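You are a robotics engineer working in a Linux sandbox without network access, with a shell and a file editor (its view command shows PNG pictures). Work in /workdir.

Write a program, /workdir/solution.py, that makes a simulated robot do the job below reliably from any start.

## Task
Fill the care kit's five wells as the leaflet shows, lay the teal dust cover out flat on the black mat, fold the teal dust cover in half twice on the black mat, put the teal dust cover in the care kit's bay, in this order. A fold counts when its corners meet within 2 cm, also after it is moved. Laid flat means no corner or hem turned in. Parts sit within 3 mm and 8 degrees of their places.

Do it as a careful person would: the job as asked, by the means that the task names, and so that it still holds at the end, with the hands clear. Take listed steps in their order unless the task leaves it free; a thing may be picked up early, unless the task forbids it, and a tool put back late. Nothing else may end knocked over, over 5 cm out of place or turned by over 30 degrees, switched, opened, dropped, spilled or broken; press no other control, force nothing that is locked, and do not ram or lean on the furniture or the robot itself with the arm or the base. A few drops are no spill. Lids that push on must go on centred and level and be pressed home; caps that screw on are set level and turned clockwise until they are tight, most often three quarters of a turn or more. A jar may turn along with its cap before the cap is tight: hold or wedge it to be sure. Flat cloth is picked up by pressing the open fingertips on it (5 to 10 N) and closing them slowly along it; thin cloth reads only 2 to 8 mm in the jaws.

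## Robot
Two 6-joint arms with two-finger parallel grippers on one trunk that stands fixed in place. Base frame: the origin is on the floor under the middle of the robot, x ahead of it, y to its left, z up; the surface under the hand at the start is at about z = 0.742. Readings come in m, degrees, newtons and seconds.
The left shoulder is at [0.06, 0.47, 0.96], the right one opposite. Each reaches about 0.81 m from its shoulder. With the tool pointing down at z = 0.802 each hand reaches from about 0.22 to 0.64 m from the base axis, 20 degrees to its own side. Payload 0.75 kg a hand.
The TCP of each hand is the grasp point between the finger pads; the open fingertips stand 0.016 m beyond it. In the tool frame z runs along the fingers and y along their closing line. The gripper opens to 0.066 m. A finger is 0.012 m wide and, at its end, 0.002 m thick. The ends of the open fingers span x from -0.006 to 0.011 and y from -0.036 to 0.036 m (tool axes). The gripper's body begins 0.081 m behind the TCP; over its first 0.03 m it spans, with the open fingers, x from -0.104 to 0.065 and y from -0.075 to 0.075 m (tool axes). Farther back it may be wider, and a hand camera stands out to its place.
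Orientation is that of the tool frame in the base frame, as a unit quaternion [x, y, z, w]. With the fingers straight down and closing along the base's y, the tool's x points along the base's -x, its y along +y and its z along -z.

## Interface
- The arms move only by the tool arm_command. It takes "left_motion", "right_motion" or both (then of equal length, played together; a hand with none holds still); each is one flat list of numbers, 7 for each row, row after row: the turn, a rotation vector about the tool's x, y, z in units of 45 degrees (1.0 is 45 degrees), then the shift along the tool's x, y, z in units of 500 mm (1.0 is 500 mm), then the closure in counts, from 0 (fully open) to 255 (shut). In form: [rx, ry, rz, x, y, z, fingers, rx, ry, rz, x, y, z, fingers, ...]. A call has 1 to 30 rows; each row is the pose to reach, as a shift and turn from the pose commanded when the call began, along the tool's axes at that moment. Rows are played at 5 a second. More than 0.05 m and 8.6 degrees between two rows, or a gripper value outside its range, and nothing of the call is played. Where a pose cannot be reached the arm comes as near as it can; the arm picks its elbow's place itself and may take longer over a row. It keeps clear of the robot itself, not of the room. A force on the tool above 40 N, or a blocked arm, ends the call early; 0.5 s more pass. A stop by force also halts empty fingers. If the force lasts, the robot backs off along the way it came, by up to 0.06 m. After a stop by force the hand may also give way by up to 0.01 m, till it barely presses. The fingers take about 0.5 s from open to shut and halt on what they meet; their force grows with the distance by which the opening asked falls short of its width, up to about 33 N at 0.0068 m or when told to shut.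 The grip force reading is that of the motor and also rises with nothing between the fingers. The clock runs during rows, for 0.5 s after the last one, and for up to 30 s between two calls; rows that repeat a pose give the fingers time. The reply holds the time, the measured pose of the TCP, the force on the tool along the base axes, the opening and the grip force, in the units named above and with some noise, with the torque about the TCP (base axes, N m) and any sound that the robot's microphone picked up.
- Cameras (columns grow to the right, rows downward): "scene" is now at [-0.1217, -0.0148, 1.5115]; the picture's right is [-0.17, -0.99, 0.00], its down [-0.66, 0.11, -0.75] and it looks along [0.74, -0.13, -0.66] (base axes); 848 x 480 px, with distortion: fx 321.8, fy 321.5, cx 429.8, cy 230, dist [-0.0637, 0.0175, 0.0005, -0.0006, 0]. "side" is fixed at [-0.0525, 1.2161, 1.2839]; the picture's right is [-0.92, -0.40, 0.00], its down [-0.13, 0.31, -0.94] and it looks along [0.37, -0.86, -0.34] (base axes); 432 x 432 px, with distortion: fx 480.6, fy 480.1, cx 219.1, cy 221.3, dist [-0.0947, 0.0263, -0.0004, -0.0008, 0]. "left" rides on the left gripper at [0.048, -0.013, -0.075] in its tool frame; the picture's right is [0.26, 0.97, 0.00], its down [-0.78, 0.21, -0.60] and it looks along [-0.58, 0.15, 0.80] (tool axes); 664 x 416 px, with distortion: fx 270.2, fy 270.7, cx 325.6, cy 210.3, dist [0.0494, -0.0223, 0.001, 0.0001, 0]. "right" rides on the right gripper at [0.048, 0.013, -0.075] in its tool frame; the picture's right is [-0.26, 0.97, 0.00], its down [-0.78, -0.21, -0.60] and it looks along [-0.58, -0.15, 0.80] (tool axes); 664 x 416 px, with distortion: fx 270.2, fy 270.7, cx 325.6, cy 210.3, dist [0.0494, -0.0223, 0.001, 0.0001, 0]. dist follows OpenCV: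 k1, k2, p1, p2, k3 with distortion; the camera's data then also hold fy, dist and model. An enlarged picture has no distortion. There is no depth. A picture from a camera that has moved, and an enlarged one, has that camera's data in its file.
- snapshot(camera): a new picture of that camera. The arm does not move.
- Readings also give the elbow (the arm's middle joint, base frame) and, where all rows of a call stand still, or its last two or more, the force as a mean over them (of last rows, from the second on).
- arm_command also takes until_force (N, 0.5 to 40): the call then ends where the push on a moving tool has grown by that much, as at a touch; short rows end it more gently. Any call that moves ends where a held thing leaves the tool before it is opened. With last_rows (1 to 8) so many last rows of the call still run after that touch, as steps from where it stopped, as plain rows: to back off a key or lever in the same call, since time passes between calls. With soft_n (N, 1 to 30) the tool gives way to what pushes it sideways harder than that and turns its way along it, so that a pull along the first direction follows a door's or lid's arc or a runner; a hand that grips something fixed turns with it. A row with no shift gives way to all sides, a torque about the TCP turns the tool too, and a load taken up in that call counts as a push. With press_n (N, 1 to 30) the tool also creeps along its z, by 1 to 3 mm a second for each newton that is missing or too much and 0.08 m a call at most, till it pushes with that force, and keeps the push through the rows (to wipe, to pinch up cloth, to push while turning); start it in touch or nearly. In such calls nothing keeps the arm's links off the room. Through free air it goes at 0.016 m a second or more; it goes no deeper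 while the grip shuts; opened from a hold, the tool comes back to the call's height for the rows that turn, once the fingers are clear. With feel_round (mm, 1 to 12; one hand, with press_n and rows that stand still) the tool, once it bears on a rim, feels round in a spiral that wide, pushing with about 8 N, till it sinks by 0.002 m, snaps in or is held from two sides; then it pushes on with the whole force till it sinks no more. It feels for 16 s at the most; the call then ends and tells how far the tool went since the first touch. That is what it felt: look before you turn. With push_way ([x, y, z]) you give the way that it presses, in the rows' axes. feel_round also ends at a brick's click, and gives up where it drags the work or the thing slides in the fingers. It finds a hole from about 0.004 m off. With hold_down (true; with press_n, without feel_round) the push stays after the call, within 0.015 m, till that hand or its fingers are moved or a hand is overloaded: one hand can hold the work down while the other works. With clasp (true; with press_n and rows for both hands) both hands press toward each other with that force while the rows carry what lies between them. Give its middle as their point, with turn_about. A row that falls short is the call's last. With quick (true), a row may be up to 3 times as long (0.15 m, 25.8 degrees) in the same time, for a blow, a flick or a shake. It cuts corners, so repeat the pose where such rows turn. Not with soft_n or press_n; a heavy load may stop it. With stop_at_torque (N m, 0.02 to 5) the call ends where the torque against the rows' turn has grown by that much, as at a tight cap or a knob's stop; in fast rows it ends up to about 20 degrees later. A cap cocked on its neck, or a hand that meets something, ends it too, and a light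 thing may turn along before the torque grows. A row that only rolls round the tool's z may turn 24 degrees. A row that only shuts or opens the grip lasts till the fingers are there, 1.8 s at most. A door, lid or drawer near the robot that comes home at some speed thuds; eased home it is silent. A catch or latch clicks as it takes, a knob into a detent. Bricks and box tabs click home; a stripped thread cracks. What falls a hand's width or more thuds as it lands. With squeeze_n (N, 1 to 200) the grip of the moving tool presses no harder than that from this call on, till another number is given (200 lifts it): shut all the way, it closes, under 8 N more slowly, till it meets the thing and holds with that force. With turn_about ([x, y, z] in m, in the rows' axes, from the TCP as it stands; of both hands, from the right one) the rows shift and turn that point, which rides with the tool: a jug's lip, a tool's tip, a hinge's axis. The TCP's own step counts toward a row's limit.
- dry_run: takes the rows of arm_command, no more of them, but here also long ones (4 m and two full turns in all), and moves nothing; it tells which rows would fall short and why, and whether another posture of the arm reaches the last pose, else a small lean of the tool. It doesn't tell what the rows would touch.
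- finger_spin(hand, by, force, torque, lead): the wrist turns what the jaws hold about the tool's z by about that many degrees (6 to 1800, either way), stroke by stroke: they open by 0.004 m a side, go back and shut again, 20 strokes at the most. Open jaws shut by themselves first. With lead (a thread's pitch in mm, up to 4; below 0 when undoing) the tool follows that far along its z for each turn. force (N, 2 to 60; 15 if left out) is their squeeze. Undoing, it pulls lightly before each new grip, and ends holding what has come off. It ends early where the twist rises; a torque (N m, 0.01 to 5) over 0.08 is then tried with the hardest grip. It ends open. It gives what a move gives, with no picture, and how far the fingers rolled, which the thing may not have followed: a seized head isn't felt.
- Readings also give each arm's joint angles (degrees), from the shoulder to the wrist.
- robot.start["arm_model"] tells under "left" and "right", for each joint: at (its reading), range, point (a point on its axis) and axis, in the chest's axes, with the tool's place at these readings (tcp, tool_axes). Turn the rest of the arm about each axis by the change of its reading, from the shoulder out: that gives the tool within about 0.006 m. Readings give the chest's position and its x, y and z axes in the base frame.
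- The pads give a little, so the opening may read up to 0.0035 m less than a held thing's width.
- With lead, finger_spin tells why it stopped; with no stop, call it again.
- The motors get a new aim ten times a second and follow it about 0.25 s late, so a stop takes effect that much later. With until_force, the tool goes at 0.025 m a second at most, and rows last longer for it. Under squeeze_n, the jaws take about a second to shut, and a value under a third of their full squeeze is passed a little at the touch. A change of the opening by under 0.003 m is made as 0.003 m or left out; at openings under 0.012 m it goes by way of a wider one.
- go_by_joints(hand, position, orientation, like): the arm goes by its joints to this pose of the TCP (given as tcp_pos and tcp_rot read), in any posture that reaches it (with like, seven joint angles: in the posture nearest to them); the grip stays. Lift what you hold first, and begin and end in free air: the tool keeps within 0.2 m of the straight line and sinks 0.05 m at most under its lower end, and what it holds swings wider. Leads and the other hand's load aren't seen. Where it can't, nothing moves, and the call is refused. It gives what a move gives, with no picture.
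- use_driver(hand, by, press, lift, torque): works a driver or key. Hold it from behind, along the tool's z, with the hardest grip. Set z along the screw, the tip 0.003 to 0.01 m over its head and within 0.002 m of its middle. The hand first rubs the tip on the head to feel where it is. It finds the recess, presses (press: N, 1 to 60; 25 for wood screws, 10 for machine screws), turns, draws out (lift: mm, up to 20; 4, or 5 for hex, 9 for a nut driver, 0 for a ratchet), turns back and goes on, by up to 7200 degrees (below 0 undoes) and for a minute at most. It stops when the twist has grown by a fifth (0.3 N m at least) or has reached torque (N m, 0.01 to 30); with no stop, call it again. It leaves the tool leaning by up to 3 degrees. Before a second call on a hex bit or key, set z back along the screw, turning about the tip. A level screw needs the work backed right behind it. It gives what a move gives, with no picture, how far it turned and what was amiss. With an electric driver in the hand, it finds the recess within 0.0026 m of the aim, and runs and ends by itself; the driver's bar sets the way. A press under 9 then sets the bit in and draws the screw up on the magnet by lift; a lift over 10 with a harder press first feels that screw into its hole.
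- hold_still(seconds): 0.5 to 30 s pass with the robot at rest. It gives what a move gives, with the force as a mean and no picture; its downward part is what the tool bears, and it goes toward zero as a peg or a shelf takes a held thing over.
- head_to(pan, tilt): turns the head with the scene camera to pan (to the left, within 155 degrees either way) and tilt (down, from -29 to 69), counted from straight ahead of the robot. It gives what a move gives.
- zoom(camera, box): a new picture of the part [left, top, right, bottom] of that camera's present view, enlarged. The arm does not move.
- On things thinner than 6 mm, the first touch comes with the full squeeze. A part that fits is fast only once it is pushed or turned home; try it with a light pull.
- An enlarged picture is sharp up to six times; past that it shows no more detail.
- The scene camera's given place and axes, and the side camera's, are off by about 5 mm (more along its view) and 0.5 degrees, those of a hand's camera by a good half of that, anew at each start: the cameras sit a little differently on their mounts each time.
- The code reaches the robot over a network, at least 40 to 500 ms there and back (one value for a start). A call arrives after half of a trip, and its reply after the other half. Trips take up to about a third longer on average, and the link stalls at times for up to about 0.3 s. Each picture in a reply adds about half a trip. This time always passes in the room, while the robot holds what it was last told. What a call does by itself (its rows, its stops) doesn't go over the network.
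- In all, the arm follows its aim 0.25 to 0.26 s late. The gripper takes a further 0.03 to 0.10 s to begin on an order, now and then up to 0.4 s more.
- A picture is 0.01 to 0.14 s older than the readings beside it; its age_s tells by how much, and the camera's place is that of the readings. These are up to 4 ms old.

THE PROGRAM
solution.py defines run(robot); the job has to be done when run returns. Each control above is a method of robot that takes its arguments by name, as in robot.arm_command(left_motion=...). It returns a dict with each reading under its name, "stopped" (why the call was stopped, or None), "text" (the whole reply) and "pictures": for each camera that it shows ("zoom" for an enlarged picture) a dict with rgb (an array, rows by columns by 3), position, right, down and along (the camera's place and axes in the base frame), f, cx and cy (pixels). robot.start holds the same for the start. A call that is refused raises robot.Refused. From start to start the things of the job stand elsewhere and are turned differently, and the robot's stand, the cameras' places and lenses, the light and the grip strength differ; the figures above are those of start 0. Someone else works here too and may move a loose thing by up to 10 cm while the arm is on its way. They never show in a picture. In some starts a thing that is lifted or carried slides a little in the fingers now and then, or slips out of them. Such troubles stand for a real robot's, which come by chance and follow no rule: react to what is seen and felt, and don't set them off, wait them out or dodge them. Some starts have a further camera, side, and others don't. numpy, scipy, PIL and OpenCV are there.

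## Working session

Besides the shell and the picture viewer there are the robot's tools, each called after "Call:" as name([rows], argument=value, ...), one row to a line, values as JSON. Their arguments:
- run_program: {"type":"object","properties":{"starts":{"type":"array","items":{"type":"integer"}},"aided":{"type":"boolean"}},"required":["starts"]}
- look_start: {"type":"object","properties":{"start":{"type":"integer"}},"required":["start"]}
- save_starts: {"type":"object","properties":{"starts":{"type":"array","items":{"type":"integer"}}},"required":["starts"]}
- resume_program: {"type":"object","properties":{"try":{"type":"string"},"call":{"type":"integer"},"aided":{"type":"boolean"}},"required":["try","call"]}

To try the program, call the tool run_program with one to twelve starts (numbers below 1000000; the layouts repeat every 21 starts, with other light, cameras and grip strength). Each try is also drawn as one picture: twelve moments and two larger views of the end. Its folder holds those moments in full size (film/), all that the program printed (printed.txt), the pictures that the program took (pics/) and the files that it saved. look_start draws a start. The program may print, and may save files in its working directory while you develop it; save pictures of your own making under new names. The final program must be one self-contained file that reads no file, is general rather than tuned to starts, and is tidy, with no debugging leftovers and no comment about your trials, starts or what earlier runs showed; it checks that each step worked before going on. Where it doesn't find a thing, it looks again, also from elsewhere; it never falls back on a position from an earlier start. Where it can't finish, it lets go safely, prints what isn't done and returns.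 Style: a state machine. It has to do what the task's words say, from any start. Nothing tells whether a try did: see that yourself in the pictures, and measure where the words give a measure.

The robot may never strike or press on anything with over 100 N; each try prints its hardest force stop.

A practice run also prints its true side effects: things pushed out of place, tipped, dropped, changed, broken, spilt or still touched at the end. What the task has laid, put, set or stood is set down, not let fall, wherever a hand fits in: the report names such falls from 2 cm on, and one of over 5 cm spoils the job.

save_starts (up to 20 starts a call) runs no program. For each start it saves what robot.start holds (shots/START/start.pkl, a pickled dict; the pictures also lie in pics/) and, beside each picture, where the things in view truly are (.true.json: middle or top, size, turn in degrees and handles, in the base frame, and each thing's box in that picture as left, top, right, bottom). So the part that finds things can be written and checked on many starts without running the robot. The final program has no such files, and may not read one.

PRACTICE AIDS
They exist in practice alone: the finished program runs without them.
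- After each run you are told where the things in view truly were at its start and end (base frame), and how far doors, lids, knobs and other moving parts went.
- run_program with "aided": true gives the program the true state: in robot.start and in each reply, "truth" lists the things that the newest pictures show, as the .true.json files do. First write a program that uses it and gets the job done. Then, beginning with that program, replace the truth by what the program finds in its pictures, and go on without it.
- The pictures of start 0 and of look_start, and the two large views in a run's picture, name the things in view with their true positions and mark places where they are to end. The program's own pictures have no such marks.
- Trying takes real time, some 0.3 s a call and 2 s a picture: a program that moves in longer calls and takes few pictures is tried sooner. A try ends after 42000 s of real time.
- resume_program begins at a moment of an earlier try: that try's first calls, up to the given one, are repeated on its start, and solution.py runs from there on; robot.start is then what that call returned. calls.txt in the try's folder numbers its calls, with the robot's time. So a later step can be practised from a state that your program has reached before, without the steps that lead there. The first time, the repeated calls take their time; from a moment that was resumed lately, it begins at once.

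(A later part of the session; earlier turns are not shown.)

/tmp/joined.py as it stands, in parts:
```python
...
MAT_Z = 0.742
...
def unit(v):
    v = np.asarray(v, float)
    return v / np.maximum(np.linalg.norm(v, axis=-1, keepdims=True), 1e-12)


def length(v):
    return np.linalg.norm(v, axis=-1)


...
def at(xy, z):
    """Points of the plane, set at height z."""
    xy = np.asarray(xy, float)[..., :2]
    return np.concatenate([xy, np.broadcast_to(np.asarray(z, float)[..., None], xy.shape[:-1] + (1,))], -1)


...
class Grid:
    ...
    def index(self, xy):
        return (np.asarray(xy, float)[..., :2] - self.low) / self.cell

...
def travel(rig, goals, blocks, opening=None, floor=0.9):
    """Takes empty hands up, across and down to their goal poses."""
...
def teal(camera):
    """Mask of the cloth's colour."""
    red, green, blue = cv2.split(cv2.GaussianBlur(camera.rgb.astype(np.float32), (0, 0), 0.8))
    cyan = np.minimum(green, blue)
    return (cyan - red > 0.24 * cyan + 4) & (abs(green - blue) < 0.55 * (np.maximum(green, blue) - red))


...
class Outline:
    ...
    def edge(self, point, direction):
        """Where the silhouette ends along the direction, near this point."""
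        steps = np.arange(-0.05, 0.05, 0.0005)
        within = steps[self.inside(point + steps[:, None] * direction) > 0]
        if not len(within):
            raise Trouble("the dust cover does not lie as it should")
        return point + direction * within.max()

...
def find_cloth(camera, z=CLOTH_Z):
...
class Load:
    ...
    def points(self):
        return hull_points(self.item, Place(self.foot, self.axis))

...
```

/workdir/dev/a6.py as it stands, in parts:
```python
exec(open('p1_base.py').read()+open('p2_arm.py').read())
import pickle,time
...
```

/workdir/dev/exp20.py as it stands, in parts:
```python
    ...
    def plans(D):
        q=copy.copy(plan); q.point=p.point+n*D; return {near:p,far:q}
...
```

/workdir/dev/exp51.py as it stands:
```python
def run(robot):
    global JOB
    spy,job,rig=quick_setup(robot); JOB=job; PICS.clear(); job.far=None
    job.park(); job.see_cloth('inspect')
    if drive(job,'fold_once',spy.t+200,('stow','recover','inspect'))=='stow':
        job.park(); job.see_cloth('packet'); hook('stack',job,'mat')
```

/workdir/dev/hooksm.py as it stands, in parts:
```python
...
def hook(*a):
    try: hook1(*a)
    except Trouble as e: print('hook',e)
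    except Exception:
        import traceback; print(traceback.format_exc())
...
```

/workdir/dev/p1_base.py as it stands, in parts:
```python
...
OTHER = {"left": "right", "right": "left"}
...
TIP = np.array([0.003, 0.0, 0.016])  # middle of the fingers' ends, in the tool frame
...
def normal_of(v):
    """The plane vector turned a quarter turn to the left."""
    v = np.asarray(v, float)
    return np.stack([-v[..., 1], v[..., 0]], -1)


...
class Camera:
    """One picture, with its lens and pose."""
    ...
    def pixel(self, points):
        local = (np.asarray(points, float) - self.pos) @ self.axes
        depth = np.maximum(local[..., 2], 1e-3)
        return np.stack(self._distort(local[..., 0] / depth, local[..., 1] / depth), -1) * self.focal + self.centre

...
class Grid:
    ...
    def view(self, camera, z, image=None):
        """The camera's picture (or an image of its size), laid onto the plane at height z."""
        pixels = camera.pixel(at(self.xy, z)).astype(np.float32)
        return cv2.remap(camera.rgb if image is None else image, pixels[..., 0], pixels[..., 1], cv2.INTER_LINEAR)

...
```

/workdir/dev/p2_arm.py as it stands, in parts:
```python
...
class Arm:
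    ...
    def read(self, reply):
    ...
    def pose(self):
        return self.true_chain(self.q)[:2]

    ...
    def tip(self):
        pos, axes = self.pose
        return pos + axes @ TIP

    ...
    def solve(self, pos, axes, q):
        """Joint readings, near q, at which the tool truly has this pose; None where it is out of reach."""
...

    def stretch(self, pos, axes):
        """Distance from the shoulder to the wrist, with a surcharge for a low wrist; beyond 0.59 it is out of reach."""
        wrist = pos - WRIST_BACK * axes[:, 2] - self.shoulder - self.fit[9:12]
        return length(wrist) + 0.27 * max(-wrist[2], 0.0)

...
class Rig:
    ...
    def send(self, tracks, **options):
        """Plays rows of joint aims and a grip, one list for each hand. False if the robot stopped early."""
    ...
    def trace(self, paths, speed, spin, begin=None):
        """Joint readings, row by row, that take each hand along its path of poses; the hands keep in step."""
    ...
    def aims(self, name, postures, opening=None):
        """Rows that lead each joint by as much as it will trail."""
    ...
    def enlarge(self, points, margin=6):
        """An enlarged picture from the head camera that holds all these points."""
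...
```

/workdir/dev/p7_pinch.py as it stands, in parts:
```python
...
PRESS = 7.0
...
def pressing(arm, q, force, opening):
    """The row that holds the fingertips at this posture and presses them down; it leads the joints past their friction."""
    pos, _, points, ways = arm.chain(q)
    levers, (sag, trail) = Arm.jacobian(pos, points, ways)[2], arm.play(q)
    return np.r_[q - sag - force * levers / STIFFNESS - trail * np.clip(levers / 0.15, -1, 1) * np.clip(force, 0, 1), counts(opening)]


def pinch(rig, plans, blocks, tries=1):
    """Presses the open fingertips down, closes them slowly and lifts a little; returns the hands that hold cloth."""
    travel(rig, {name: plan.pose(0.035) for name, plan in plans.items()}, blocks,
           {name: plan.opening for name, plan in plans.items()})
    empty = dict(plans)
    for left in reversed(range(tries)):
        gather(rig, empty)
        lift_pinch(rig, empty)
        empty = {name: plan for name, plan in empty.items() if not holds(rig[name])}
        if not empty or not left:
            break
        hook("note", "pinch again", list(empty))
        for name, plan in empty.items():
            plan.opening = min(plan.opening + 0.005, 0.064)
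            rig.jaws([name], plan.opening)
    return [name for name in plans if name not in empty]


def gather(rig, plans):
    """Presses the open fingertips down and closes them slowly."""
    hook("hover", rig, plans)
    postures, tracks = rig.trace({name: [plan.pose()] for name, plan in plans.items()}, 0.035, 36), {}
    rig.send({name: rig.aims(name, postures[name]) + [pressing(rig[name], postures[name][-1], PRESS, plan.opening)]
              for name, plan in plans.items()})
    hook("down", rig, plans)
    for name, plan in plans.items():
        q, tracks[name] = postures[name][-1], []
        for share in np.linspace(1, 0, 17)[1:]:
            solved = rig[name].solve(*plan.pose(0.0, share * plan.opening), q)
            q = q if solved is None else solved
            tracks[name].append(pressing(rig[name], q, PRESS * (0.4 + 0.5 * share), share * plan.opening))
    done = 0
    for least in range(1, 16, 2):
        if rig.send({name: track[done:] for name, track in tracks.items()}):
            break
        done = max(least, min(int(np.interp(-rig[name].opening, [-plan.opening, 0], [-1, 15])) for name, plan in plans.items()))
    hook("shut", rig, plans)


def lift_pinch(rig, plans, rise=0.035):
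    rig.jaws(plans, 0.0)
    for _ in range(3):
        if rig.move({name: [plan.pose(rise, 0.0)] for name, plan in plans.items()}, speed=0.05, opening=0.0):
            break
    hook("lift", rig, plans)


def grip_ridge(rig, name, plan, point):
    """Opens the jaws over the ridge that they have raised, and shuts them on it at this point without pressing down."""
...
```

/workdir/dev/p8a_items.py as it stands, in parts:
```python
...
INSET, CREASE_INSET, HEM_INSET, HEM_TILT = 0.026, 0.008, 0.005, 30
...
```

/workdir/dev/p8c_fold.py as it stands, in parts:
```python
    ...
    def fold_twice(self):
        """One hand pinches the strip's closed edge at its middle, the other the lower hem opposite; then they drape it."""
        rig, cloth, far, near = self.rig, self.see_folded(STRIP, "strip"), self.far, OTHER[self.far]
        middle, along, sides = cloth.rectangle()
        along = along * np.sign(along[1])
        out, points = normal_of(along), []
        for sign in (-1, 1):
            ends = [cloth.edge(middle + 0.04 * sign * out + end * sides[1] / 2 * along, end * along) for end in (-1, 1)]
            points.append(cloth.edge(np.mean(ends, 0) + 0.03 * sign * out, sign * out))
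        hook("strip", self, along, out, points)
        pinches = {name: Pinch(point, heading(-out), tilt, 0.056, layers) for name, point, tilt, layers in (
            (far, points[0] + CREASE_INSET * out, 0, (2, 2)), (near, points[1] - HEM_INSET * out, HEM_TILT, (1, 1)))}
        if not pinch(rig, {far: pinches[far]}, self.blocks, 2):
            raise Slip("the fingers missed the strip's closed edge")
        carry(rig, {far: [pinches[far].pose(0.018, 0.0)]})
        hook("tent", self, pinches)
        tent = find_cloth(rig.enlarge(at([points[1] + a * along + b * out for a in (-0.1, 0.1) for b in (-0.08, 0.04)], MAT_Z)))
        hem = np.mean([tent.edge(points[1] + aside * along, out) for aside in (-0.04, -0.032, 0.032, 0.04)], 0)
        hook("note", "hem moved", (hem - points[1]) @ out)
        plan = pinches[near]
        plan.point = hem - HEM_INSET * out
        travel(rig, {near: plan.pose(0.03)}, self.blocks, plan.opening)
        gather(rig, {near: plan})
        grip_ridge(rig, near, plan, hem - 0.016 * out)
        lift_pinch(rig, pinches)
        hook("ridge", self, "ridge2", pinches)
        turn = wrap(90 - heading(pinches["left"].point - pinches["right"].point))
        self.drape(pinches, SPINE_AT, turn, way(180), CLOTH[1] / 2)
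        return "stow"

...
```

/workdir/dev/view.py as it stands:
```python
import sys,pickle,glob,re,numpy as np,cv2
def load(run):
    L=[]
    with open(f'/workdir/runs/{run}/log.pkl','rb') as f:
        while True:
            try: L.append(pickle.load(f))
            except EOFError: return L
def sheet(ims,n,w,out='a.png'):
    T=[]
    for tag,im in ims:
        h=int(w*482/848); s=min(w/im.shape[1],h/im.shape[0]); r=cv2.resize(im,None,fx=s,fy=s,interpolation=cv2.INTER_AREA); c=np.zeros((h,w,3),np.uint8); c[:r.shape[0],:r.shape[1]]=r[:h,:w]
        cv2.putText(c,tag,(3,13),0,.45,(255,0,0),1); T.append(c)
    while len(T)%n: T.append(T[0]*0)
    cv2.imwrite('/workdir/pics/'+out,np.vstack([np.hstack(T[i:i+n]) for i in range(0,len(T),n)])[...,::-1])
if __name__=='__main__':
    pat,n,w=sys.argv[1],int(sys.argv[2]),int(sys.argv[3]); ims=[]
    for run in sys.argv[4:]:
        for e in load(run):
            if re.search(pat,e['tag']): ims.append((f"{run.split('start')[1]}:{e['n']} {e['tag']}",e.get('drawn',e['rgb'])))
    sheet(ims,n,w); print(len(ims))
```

View /workdir/pics/a.png

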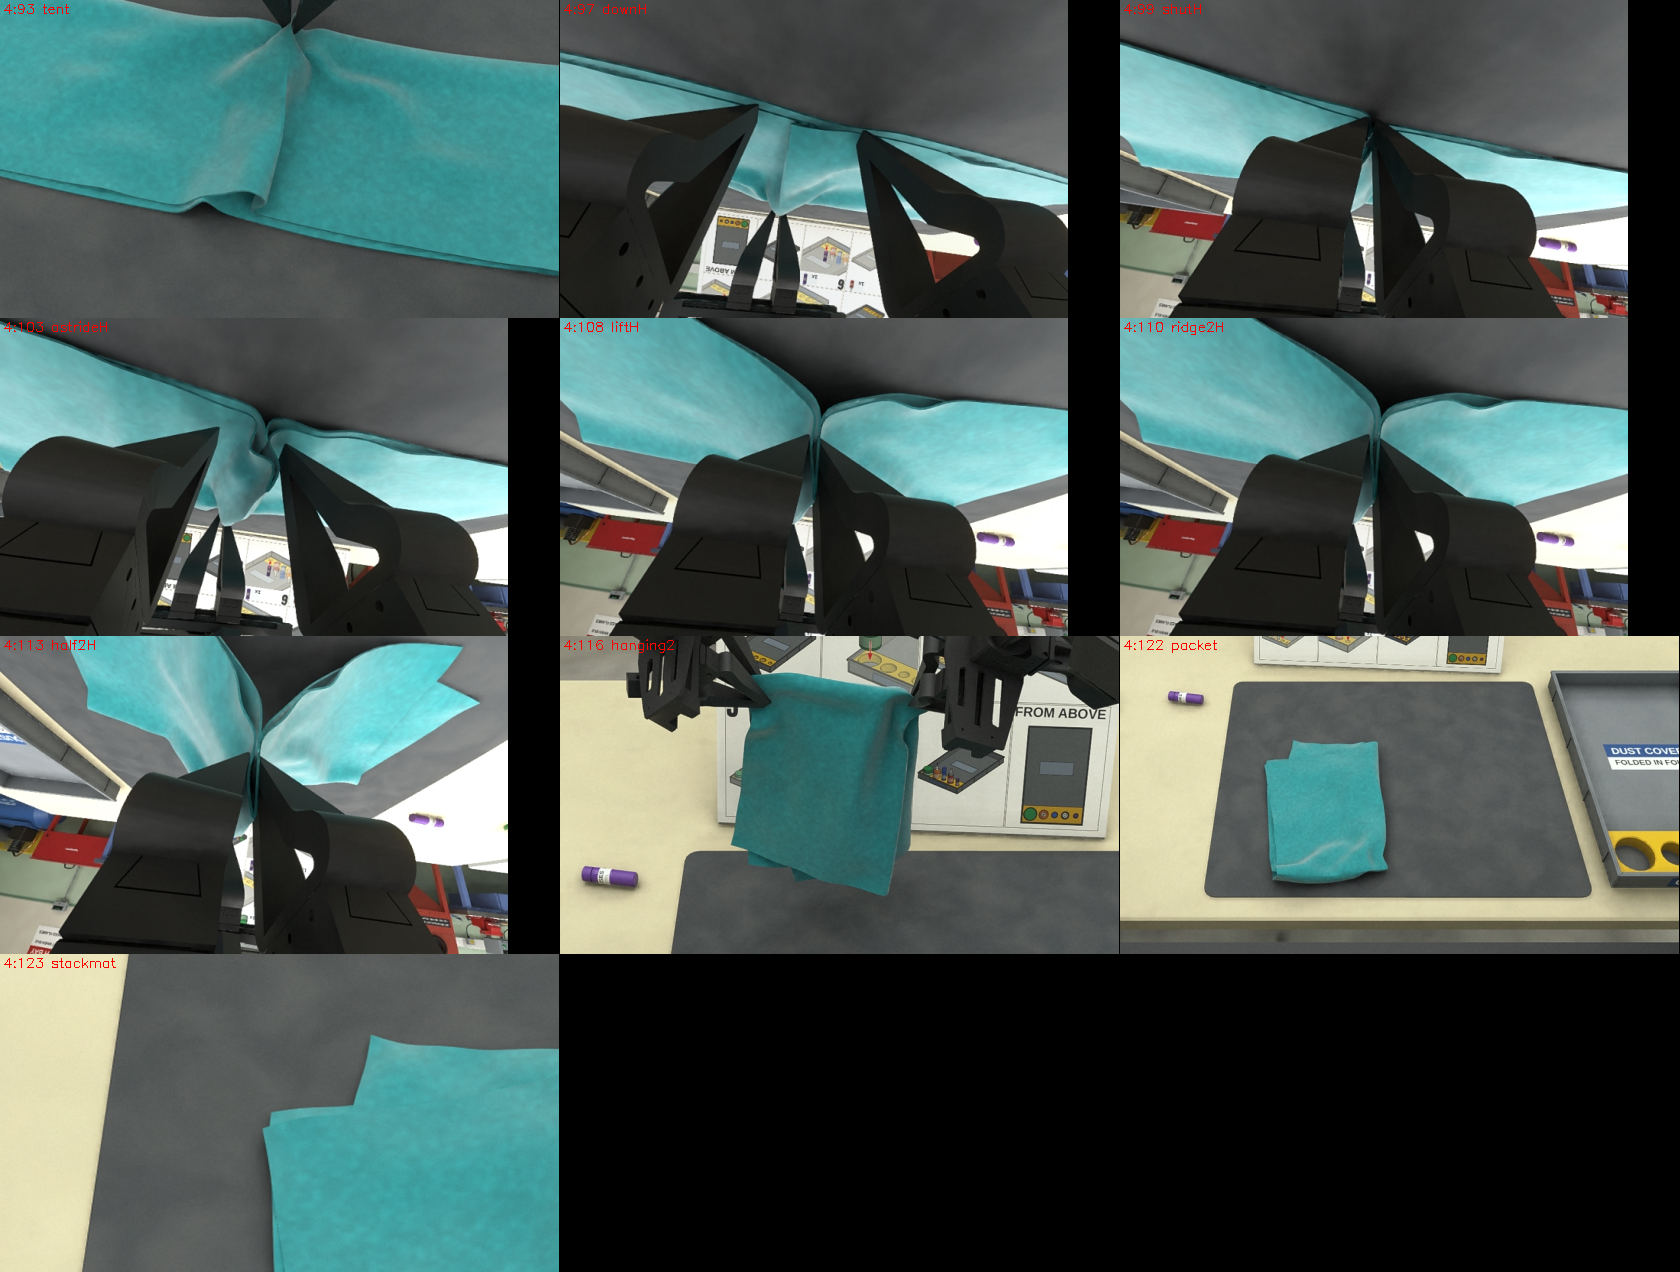

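```bash
cd /workdir/dev; python3 - <<'E'
s=open('p7_pinch.py').read()
a=s.index("def gather("); b=s.index("    done = 0\n    for least")
s=s[:a]+'''def touch_down(rig, plans):
    """Lowers the open fingertips onto the cloth and presses them down."""
    hook("hover", rig, plans)
    postures = rig.trace({name: [plan.pose()] for name, plan in plans.items()}, 0.035, 36)
    rig.send({name: rig.aims(name, postures[name]) + [pressing(rig[name], postures[name][-1], PRESS, plan.opening)]
              for name, plan in plans.items()})
    hook("down", rig, plans)


def draw_back(rig, name, plan, shift):
    """Moves the pressing fingertips, and the top layer with them, by this shift."""
    arm, start, goal = rig[name], rig[name].tip[:2], plan.point + shift
    for _ in range(4):
        left = length(shift) - (arm.tip[:2] - start) @ unit(shift)
        if left < 0.0015:
            break
        rows = []
        for _ in range(3):
            plan.point = plan.point + unit(shift) * left / 3
            rows.append(pressing(arm, arm.nearest(*plan.pose(), arm.q), 0.6 * PRESS, plan.opening))
        rig.send({name: rows})
    plan.point = goal


def gather(rig, plans):
    """Closes the pressing fingertips slowly."""
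    tracks = {name: [] for name in plans}
    for name, plan in plans.items():
        q = rig[name].q
        for share in np.linspace(1, 0, 17)[1:]:
            q = rig[name].nearest(*plan.pose(0.0, share * plan.opening), q)
            tracks[name].append(pressing(rig[name], q, PRESS * (0.4 + 0.5 * share), share * plan.opening))
'''+s[b:]
s=s.replace("        gather(rig, empty)\n","        touch_down(rig, empty)\n        gather(rig, empty)\n")
open('p7_pinch.py','w').write(s)
s=open('p2_arm.py').read()
s=s.replace('''    def stretch(self, pos, axes):''','''    def nearest(self, pos, axes, q):
        """Joint readings for a pose close to that at q; q itself if the pose is just out of reach."""
        solved = self.solve(pos, axes, q)
        return q if solved is None else solved

    def stretch(self, pos, axes):''')
open('p2_arm.py','w').write(s)
s=open('p8c_fold.py').read()
a=s.index('        if not pinch(rig, {far: pinches[far]}'); b=s.index('        hook("ridge", self, "ridge2"')
s=s[:a]+'''        travel(rig, {far: pinches[far].pose(0.03)}, self.blocks, pinches[far].opening)
        touch_down(rig, {far: pinches[far]})
        draw_back(rig, far, pinches[far], -BARING * out)
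        hook("tent", self, pinches)
        bared = find_cloth(rig.enlarge(at([points[1] + a * along + b * out for a in (-0.1, 0.1) for b in (-0.08, 0.04)], MAT_Z)))
        hem = np.mean([bared.edge(points[1] + aside * along, out) for aside in (-0.03, -0.022, 0.022, 0.03)], 0)
        hook("note", "hem moved", (hem - points[1]) @ out)
        plan = pinches[near]
        plan.point = hem - HEM_INSET * out
        travel(rig, {near: plan.pose(0.03)}, self.blocks, plan.opening)
        touch_down(rig, {near: plan})
        gather(rig, pinches)
        grip_ridge(rig, near, plan, hem - 0.018 * out)
        lift_pinch(rig, pinches)
'''+s[b:]
open('p8c_fold.py','w').write(s)
E
sed -i 's/INSET, CREASE_INSET, HEM_INSET, HEM_TILT = .*/INSET, CREASE_INSET, HEM_INSET, HEM_TILT, BARING = 0.026, 0.016, 0.004, 30, 0.012/' p8a_items.py; ./mk.sh hooksm.py exp51.py; timeout 200 python3 mock52.py "[4]" "Rig.enlarge=None" 2>&1 | tail -3
```

```text
built
undefined []
TypeError: 'NoneType' object is not callable
===== 4 -0.08 [ 0.4824 -0.0839]
   fold_once t32 g60 b100 l str 0.586 q5 1.06 ln 10 r str 0.479 q5 0.73 ln 3
```

Call:
resume_program(try="086_start4", call=61, aided=true)

```text
start 4: the program ran to its end; ended at 312 s after 56 calls; force stops 0; side effects: kit taps on the floor; picture: runs/106_start4/film.png
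truly, at the start (base frame, m): small grease tub middle [0.618, 0.352, 0.764], turned -72.0 degrees; oil dropper bottle middle [0.356, 0.219, 0.789], turned 28.0 degrees; spare tap tube middle [0.398, 0.281, 0.784], turned -112.0 degrees; push grease gun middle [0.501, 0.252, 0.789], turned -107.0 degrees; fuse vial middle [0.628, 0.201, 0.768], turned 5.0 degrees; teal dust cover middle [0.516, -0.122, 0.766], its own corners [[0.553, -0.078, 0.743], [0.619, -0.152, 0.745], [0.474, -0.091, 0.777], [0.375, -0.097, 0.743]], 18% lying open; black mat top [0.48, -0.08, 0.742], turned -90.0 degrees; care kit's bay top [0.515, -0.475, 0.744], turned -90.0 degrees
truly, at the end (base frame, m): small grease tub middle [0.62, 0.398, 0.764], turned -79.0 degrees; oil dropper bottle middle [0.356, 0.434, 0.757], turned -2.0 degrees; push grease gun middle [0.4, 0.461, 0.754], turned 166.0 degrees; fuse vial middle [0.634, 0.243, 0.748], turned -9.0 degrees; teal dust cover middle [0.431, -0.017, 0.753], its own corners [[0.55, 0.011, 0.743], [0.496, 0.101, 0.743], [0.516, 0.078, 0.743], [0.543, -0.015, 0.743]], 31% lying open; black mat top [0.48, -0.08, 0.742], turned -90.0 degrees; care kit's bay top [0.515, -0.475, 0.744], turned -90.0 degrees; care kit case middle [0.482, -0.475, 0.757], turned -90.0 degrees
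```

```bash
cd /workdir/dev && cat ../runs/106_start4/out.txt | cut -c1-200; python3 view.py 'tent|H$|hanging2$|packet|stack' 3 560 106_start4
```

```text
resumed from (np.float64(0.0), '/workdir/runs/105_start4/ckpt_66.pkl')
SEE inspect 67 open 0.99 top 0.757 [[0.622, 0.138, 0.753], [0.309, 0.133, 0.743], [0.327, -0.304, 0.745], [0.636, -0.295, 0.743]] sides [0.313 0.437 0.309 0.433] diag [0.531 0.539] area 0.1371
== STATE fold_once 67 t 175
F flat z [1, 11, 3, 1] sides [313, 309, 437, 433]
F ridge    ridge-wise [221, 219, -217, -214] cross [-134, 131, -135, 134] z [1, 10, 4, 1] [1.9, 1.9]
F half     ridge-wise [221, 218, -217, -213] cross [-93, 88, -92, 93] z [1, 2, 1, 1] [1.9, 1.9]
F hanging  ridge-wise [220, 217, -213, -212] cross [-2, 17, -19, -1] z [33, 37, 33, 37] [1.9, 1.9]
F laid     ridge-wise [223, 221, -214, -214] cross [-141, -137, -143, -136] z [3, 2, 8, 2] [2.2, 1.9]
== STATE fold_twice 82 t 220
SEE strip 85 open 0.51 top 0.754 [[0.389, 0.148, 0.744], [0.384, 0.15, 0.745], [0.293, -0.277, 0.751], [0.299, -0.278, 0.744]] sides [0.005 0.437 0.009 0.435] diag [0.436 0.436] area 0.0708
   rect (array([ 0.4183, -0.086 ]), array([0.2121, 0.9772]), array([0.1726, 0.4402]))
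F strip    out [-5, -10, -7, -13] along [221, 220, -216, -216] z [3, 2, 9, 2] width 161 skew 1 [ 0.492 -0.103]
    downO off [-2, -1, -1] w 54.8 bank -0.15 tilt 0.37
F tent     out [-7, -10, -9, -13] along [218, 220, -210, -215] [55.1, 40.2]
   hem moved -0.002124999999999948
    downH off [0, 1, -1] w 54.8 bank 0.02 tilt -30.00
    shutO off [-1, 1, -1] w 7.0 bank 0.17 tilt 0.13
    shutH off [-3, 0, -1] w 0.0 bank 0.32 tilt -29.90
    astrideH off [0, -1, 5] w 34.0 bank -0.21 tilt -29.74
    liftO off [1, 0, 0] w 1.9 bank -0.21 tilt 0.06
    liftH off [-1, 2, 0] w 7.8 bank 0.15 tilt -29.69
F ridge2   ridge-wise [20, 2, 6, -4] cross [179, 210, -195, -212] z [1, 2, 5, 7] [1.9, 7.8]
F half2    ridge-wise [17, -6, 8, -9] cross [153, 182, -165, -184] z [1, 3, 5, 7] [1.9, 7.8]
F hanging2 ridge-wise [15, -72, 5, -76] cross [-3, 22, -7, -20] z [61, 1, 43, 2] [1.9, 3.0]
F laid2    ridge-wise [36, -52, 13, -78] cross [168, 226, 189, 220] z [1, 1, 1, 1] [1.9, 2.7]
== END stow 120 304.9
SEE packet 122 open 0.31 top 0.780 [[0.55, 0.011, 0.743], [0.496, 0.101, 0.743], [0.516, 0.078, 0.743], [0.543, -0.015, 0.743]] sides [0.105 0.03  0.097 0.027] diag [0.075 0.125] area 0.0423
   rect (array([ 0.4376, -0.0181]), array([0.9942, 0.1073]), array([0.2164, 0.2676]))
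F mat      [[-30, 57, 1], [24, -33, 1], [-10, 34, 1], [17, -59, 1]] GAP 125 plan 125 
9
```

View /workdir/pics/a.png

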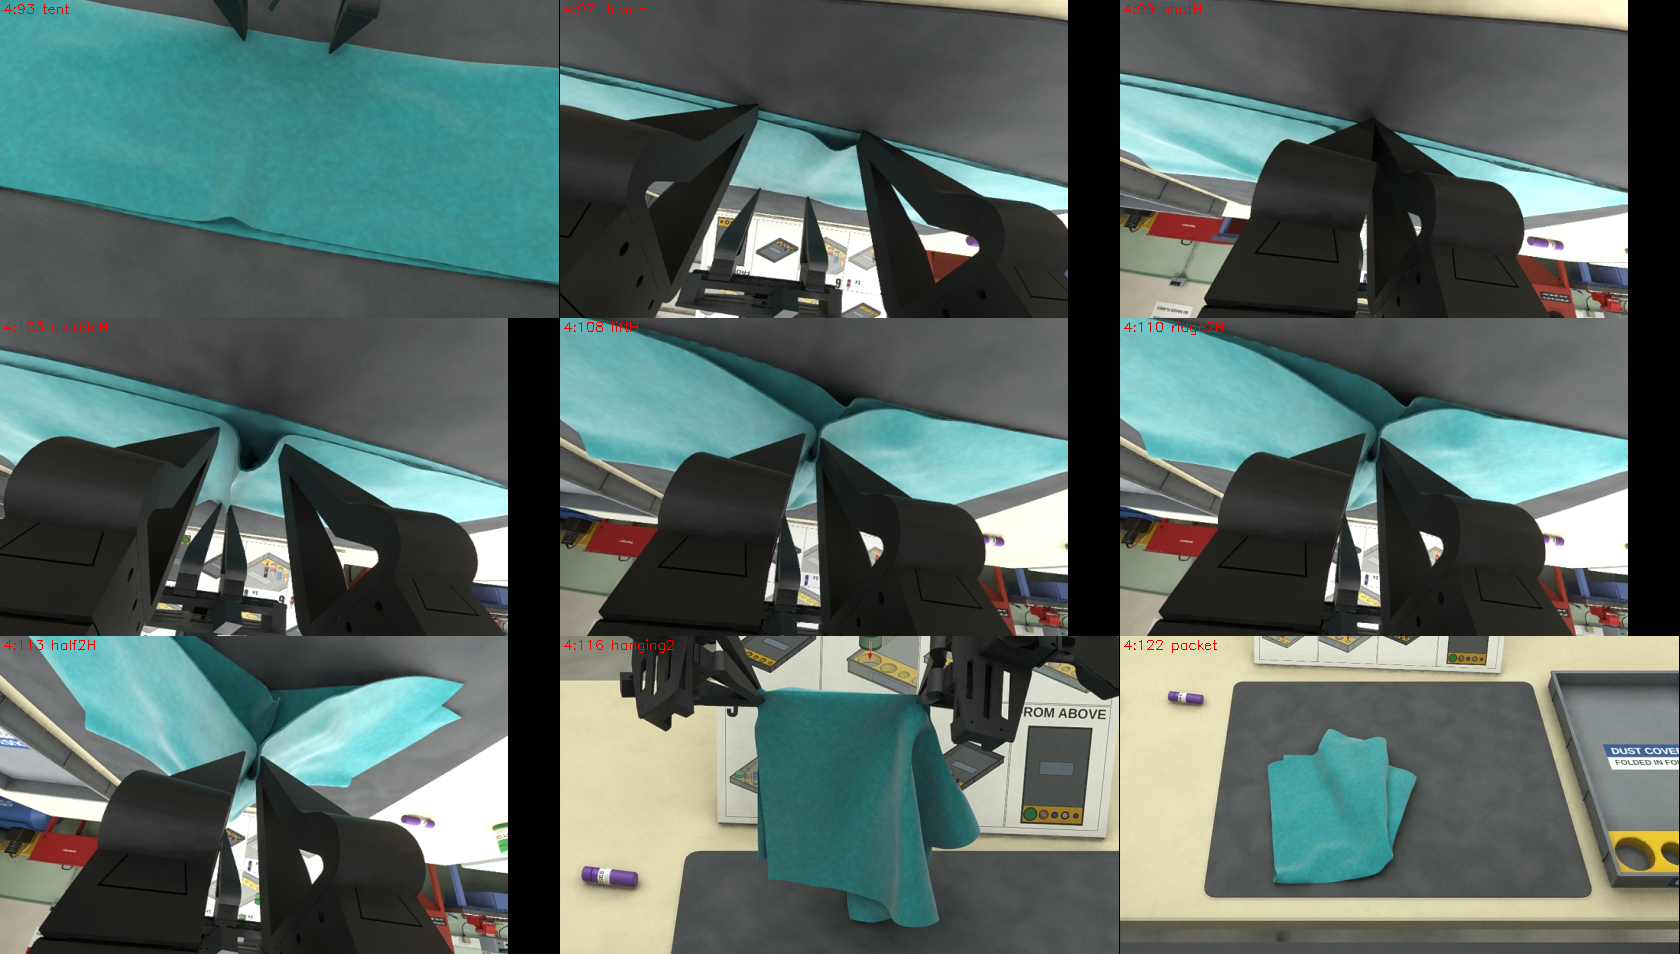

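```bash
cd /workdir/dev && sed -n 84,168p p1_base.py | grep -n "def \|class " ; cat > hem1.py <<'E'
from mock47 import *
import view
def cam_of(e):
    c=Camera.__new__(Camera); c.__dict__.update(e); return c
if __name__=='__main__':
  ims=[]
  for run in sys.argv[1:]:
    L=view.load(run); H=[e for e in L if e['tag']=='downH'][0]; h=OTHER[H['far']]; p,R,w=H['poses'][h]; tip=p+R@TIP; al=unit(R[:2,1]); out=normal_of(al); out=-out*np.sign(out[0])
    for e in L:
        if e['tag'] in('tent','hoverH','downH'):
            c=cam_of(e); a,b=np.meshgrid(np.arange(-.07,.07,.0002),np.arange(-.035,.025,.0002)); P=at(tip[:2]+a[...,None]*al+b[...,None]*out,MAT_Z+.0015)
            px=c.pixel(P.reshape(-1,3)).reshape(*a.shape,2).astype(np.float32); im=cv2.remap(c.rgb,px[...,0],px[...,1],cv2.INTER_LINEAR); m=cv2.remap(teal(c).astype(np.uint8),px[...,0],px[...,1],cv2.INTER_NEAREST)
            im=np.clip(im*1.4,0,255).astype(np.uint8); cv2.drawContours(im,cv2.findContours(m,cv2.RETR_LIST,cv2.CHAIN_APPROX_NONE)[0],-1,(255,255,0),1)
            for s in(-1,1): x=int(350+s*w/2/.0002); cv2.line(im,(x,175-22),(x,175+22),(255,0,0),2)
            ims.append((run[:3]+e['tag'],im))
  view.sheet(ims,3,620)
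E
python3 hem1.py 100_start4 103_start4 102_start4 105_start4 106_start4
```

```text
1:class Camera:
4:    def __init__(self, picture):
14:    def placed(self, axes, pos):
19:    def _distort(self, x, y):
25:    def pixel(self, points):
30:    def local_ray(self, pixels):
38:    def ray(self, pixels):
41:    def ground(self, pixels, z):
45:    def shows(self, points, margin=0.0):
50:    def light(self):
55:def sample(image, pixels, outside=np.nan, order=1):
59:class Grid:
62:    def __init__(self, low, high, cell):
67:    def place(self, index):
70:    def index(self, xy):
73:    def read(self, image, xy, outside=0.0, order=0):
76:    def view(self, camera, z, image=None):
81:    def fill(self, polygon):
```

```bash
cd /workdir/dev; ls; wc -l p*.py; cat p8c_fold.py
```

```text
004_start0.pkl
004_start3.pkl
a1.py
a2.py
a3.py
a4.py
a5.py
a6.py
a7.py
an86.py
an86b.py
b1.py
b10.py
b11.py
b12.py
b13.py
b14.py
b2.py
b3.py
b4.py
b5.py
b6.py
b7.py
b8.py
b9.py
cache
corners.py
crop.py
cur.py
devkit.py
drawc.py
dry.py
e1.py
e2.py
e3.py
e4.py
e5.py
e6.py
e7.py
edge0.py
exp1.py
exp10.py
exp11.py
exp12.py
exp13.py
exp14.py
exp15.py
exp16.py
exp17.py
exp18.py
exp19.py
exp2.py
exp20.py
exp21.py
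exp22.py
exp23.py
exp24.py
exp25.py
exp26.py
exp27.py
exp28.py
exp29.py
exp3.py
exp30.py
exp31.py
exp32.py
exp33.py
exp34.py
exp35.py
exp36.py
exp37.py
exp38.py
exp39.py
exp4.py
exp40.py
exp41.py
exp42.py
exp43.py
exp44.py
exp45.py
exp47.py
exp48.py
exp49.py
exp5.py
exp51.py
exp6.py
exp7.py
exp8.py
exp9.py
expa.py
expq.py
flat.py
hem1.py
hooksm.py
hooksx.py
insp.py
jl.py
jl2.py
kin0.py
lays.sh
lays2.py
lib0.py
mk.sh
mock.py
mock10.py
mock13.py
mock15.py
mock23.py
mock32.py
mock34.py
mock39.py
mock40.py
mock45.py
mock47.py
mock48.py
mock50.py
mock51.py
mock52.py
mock8.py
mock9.py
mockq.py
names.py
off.py
old
old_p7_083.txt
old_p7_085.txt
old_p7_Q.txt
old_p7_X.txt
old_p7s_Q.txt
old_p8_083.txt
old_p8_085.txt
old_p8_Q.txt
old_p8_Q2.txt
old_p8_X.txt
old_p8_jib.txt
old_p8c_X2.txt
old_p8c_X3.txt
p1_base.py
p2_arm.py
p3_survey.py
p4_plan.py
p5_items.py
p6_cloth.py
p7_moves.py
p7_pinch.py
p7_stroke.py
p8a_items.py
p8b.txt
p8b_spread.py
p8c_fold.py
pk.py
post.sh
run10.py
run8.py
run9.py
t.py
t1.py
view.py
vis0.py
   168 p1_base.py
   335 p2_arm.py
   181 p3_survey.py
   139 p4_plan.py
   238 p5_items.py
   165 p6_cloth.py
   119 p7_moves.py
   251 p7_pinch.py
    95 p7_stroke.py
   355 p8a_items.py
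   174 p8b_spread.py
   145 p8c_fold.py
    12 pk.py
  2377 total
    # ------------------------------------------------------------ folding and stowing

    def see_folded(self, size, tag):
        """The cloth's outline, which has to be about a rectangle of this size."""
        self.park()
        cloth = self.see_cloth(tag)
        sides = cloth.rectangle()[2]
        if abs(sides - size).max() > 0.07 or not 0.75 < cloth.area / size.prod() < 1.45:
            raise Trouble("the dust cover has come out of its fold")
        return cloth

    def take_best(self, options):
        """Pinches in the best of these ways that keeps the hands apart; returns the pinches, or None after a miss."""
        choices = sorted(itertools.product(*options.values()), key=lambda plans: sum(plan.cost for plan in plans))
        for plans in choices:
            if len(plans) == 1 or between_hands(plans[0].pose(), plans[1].pose(), plans[0].opening) > 0.02:
                pinches = dict(zip(options, plans))
                return pinches if self.take(pinches, 3) else None
        raise Trouble("the hands cannot pinch the dust cover where it lies")

    def drape(self, pinches, goal, turn, toward, hang):
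        """Lifts the ridge between two pinches till both halves hang, turns it, and lays them down toward the goal."""
        rig, more = self.rig, (hang - 0.15) / 0.16
        start = (rig["left"].tip + rig["right"].tip)[:2] / 2
        carry(rig, held_path(rig, pinches, [(start, 0.1, 0)]), 0.1)
        hook("ridge", self, "half", pinches)
        run = [(goal - (left + 0.8 * more * rise) * toward, rise + more * (rise - 0.008), turn) for left, rise in DRAPE]
        carry(rig, held_path(rig, pinches, [(start, hang + 0.03, 0), ((start + run[0][0]) / 2, hang + 0.03, turn / 2),
                                            (run[0][0], hang + 0.025, turn)]), 0.11)
        rig.wait(0.6)
        hook("pairs", self, "hanging")
        carry(rig, held_path(rig, pinches, run), 0.08)
        hook("pairs", self, "laid")
        let_go(rig, dict.fromkeys(HANDS, toward), 0.04)

    def fold_once(self):
        """Both hands pinch up the line midway between the long hems, and lay the halves down with their hems toward the robot."""
        rig, cloth = self.rig, self.cloth
        self.far, self.ironed = "left" if self.mat.centre[1] > 0 else "right", False
        side, box, corners, options = SIDE[self.far], cloth.box(), cloth.corners(), {}
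        across, along = unit(box[1] - box[0]), unit(box[0] - box[3])
        for name, ends in zip(HANDS, (corners[:2], corners[:1:-1])):
            out = SIDE[name] * along
            hems = [cloth.edge(end - 0.06 * out, sign * across) for end, sign in zip(ends, (-1, 1))]
            middle = cloth.edge(np.mean(hems, 0) + 0.06 * out, out)
            plans = pinch_options(rig[name], middle - INSET * out, heading(across), 0.052, (1, 1), 0, self.blocks)
            options[name] = list(itertools.islice(plans, 3))
        hook("flat", self)
        pinches = self.take_best(options)
        if pinches is None:
            return "inspect"
        hook("ridge", self, "ridge", pinches)
        turn = 90 + side * STRIP_TURN - heading(pinches["left"].point - pinches["right"].point)
        self.drape(pinches, CREASE_AT * [1, side], turn, way(side * STRIP_TURN), CLOTH[0] / 2)
        return "fold_twice"

    def fold_twice(self):
        """One hand pinches the strip's closed edge at its middle, the other the lower hem opposite; then they drape it."""
        rig, cloth, far, near = self.rig, self.see_folded(STRIP, "strip"), self.far, OTHER[self.far]
        middle, along, sides = cloth.rectangle()
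        along = along * np.sign(along[1])
        out, points = normal_of(along), []
        for sign in (-1, 1):
            ends = [cloth.edge(middle + 0.04 * sign * out + end * sides[1] / 2 * along, end * along) for end in (-1, 1)]
            points.append(cloth.edge(np.mean(ends, 0) + 0.03 * sign * out, sign * out))
        hook("strip", self, along, out, points)
        pinches = {name: Pinch(point, heading(-out), tilt, 0.056, layers) for name, point, tilt, layers in (
            (far, points[0] + CREASE_INSET * out, 0, (2, 2)), (near, points[1] - HEM_INSET * out, HEM_TILT, (1, 1)))}
        travel(rig, {far: pinches[far].pose(0.03)}, self.blocks, pinches[far].opening)
        touch_down(rig, {far: pinches[far]})
        draw_back(rig, far, pinches[far], -BARING * out)
        hook("tent", self, pinches)
        bared = find_cloth(rig.enlarge(at([points[1] + a * along + b * out for a in (-0.1, 0.1) for b in (-0.08, 0.04)], MAT_Z)))
        hem = np.mean([bared.edge(points[1] + aside * along, out) for aside in (-0.03, -0.022, 0.022, 0.03)], 0)
        hook("note", "hem moved", (hem - points[1]) @ out)
        plan = pinches[near]
        plan.point = hem - HEM_INSET * out
        travel(rig, {near: plan.pose(0.03)}, self.blocks, plan.opening)
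        touch_down(rig, {near: plan})
        gather(rig, pinches)
        grip_ridge(rig, near, plan, hem - 0.018 * out)
        lift_pinch(rig, pinches)
        hook("ridge", self, "ridge2", pinches)
        turn = wrap(90 - heading(pinches["left"].point - pinches["right"].point))
        self.drape(pinches, SPINE_AT, turn, way(180), CLOTH[1] / 2)
        return "stow"

    def trail_path(self, stroke, out):
        """Poses that lead the packet by its spine, which faces this way, round toward the case and low over the rim."""
        spot, turn, bend = stroke.pin + 0.04 * out, 270 - heading(stroke.out) % 360, 270 - heading(out) % 360
        steps = [(stroke.pin, 0.03, 0), (spot, 0.035, 0)]
        for share in (0.25, 0.5, 0.75, 1.0):
            spot = spot + 0.035 * way(heading(out) + bend * (1.1 * share + 0.2))
            steps.append((spot, 0.035 + 0.04 * share, turn * share))
        steps += [(self.kit.bay + [-0.025, aside], height, turn) for aside, height in INTO_BAY]
        return [stroke.carried(*step) for step in steps]

    def stow(self):
        """The right hand takes the packet by its spine and trails it into the bay, so that the corners stay stacked."""
        rig, cloth = self.rig, self.see_folded(PACKET, "packet")
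        hook("stack", self, "mat")
        self.see_kit()
        middle, out, sides = cloth.rectangle()
        out = -out * np.sign(out[0])
        near = middle + out * (sides[1] / 2 - 0.04)
        near = np.mean([cloth.edge(near + side * sides[0] / 2, side) for side in (normal_of(out), -normal_of(out))], 0)
        spine = cloth.edge(near + 0.03 * out, out) + 0.003 * out
        stroke = plan_stroke(rig, "right", spine, out, 0.03, 4, self.blocks, lambda stroke: self.trail_path(stroke, out))
        if not scoop(rig, stroke, self.blocks, 0.0029):
            raise Trouble("the fingers do not get hold of the whole packet")
        carry(rig, {"right": self.trail_path(stroke, out)}, 0.09)
        hook("stack", self, "laid")
        let_go(rig, {"right": np.zeros(2)}, 0.025)
        self.park()
        hook("bay", self)
        hook("stack", self, "bay")
        return None

    def unfold(self):
        """Pinches the top layer of the folded cloth, so that it falls open when lifted."""
        self.park()
        cloth, options = self.see_cloth("unfold"), []
        for corner, name, jaw_way in itertools.product(cloth.corners(), HANDS, range(0, 180, 30)):
            spot = corner + 0.055 * unit(cloth.centre - corner)
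            for plan in itertools.islice(pinch_options(self.rig[name], spot, jaw_way, 0.052, (3, 3), 0, self.blocks), 1):
                missed = sum(length(point - spot) < 0.03 for point in self.missed)
                options.append((0.3 * plan.cost + missed + 20 * length(spot - self.tail), name, plan))
        if not options:
            raise Trouble("no hand can pinch the dust cover where it lies")
        _, name, plan = min(options, key=lambda option: option[0])
        if not self.take({name: plan}):
            return "unfold"
        self.holder = name
        return "trail"

    def recover(self):
        """After a slip: trails what one hand still holds, or else looks afresh."""
        held = [name for name in HANDS if holds(self.rig[name])]
        if not held:
            self.put_down(HANDS)
            return "inspect"
        self.holder = held[0] if len(held) == 1 else self.far or held[0]
        let_go(self.rig, {OTHER[self.holder]: np.zeros(2)})
        self.park([OTHER[self.holder]])
        return "trail"
```

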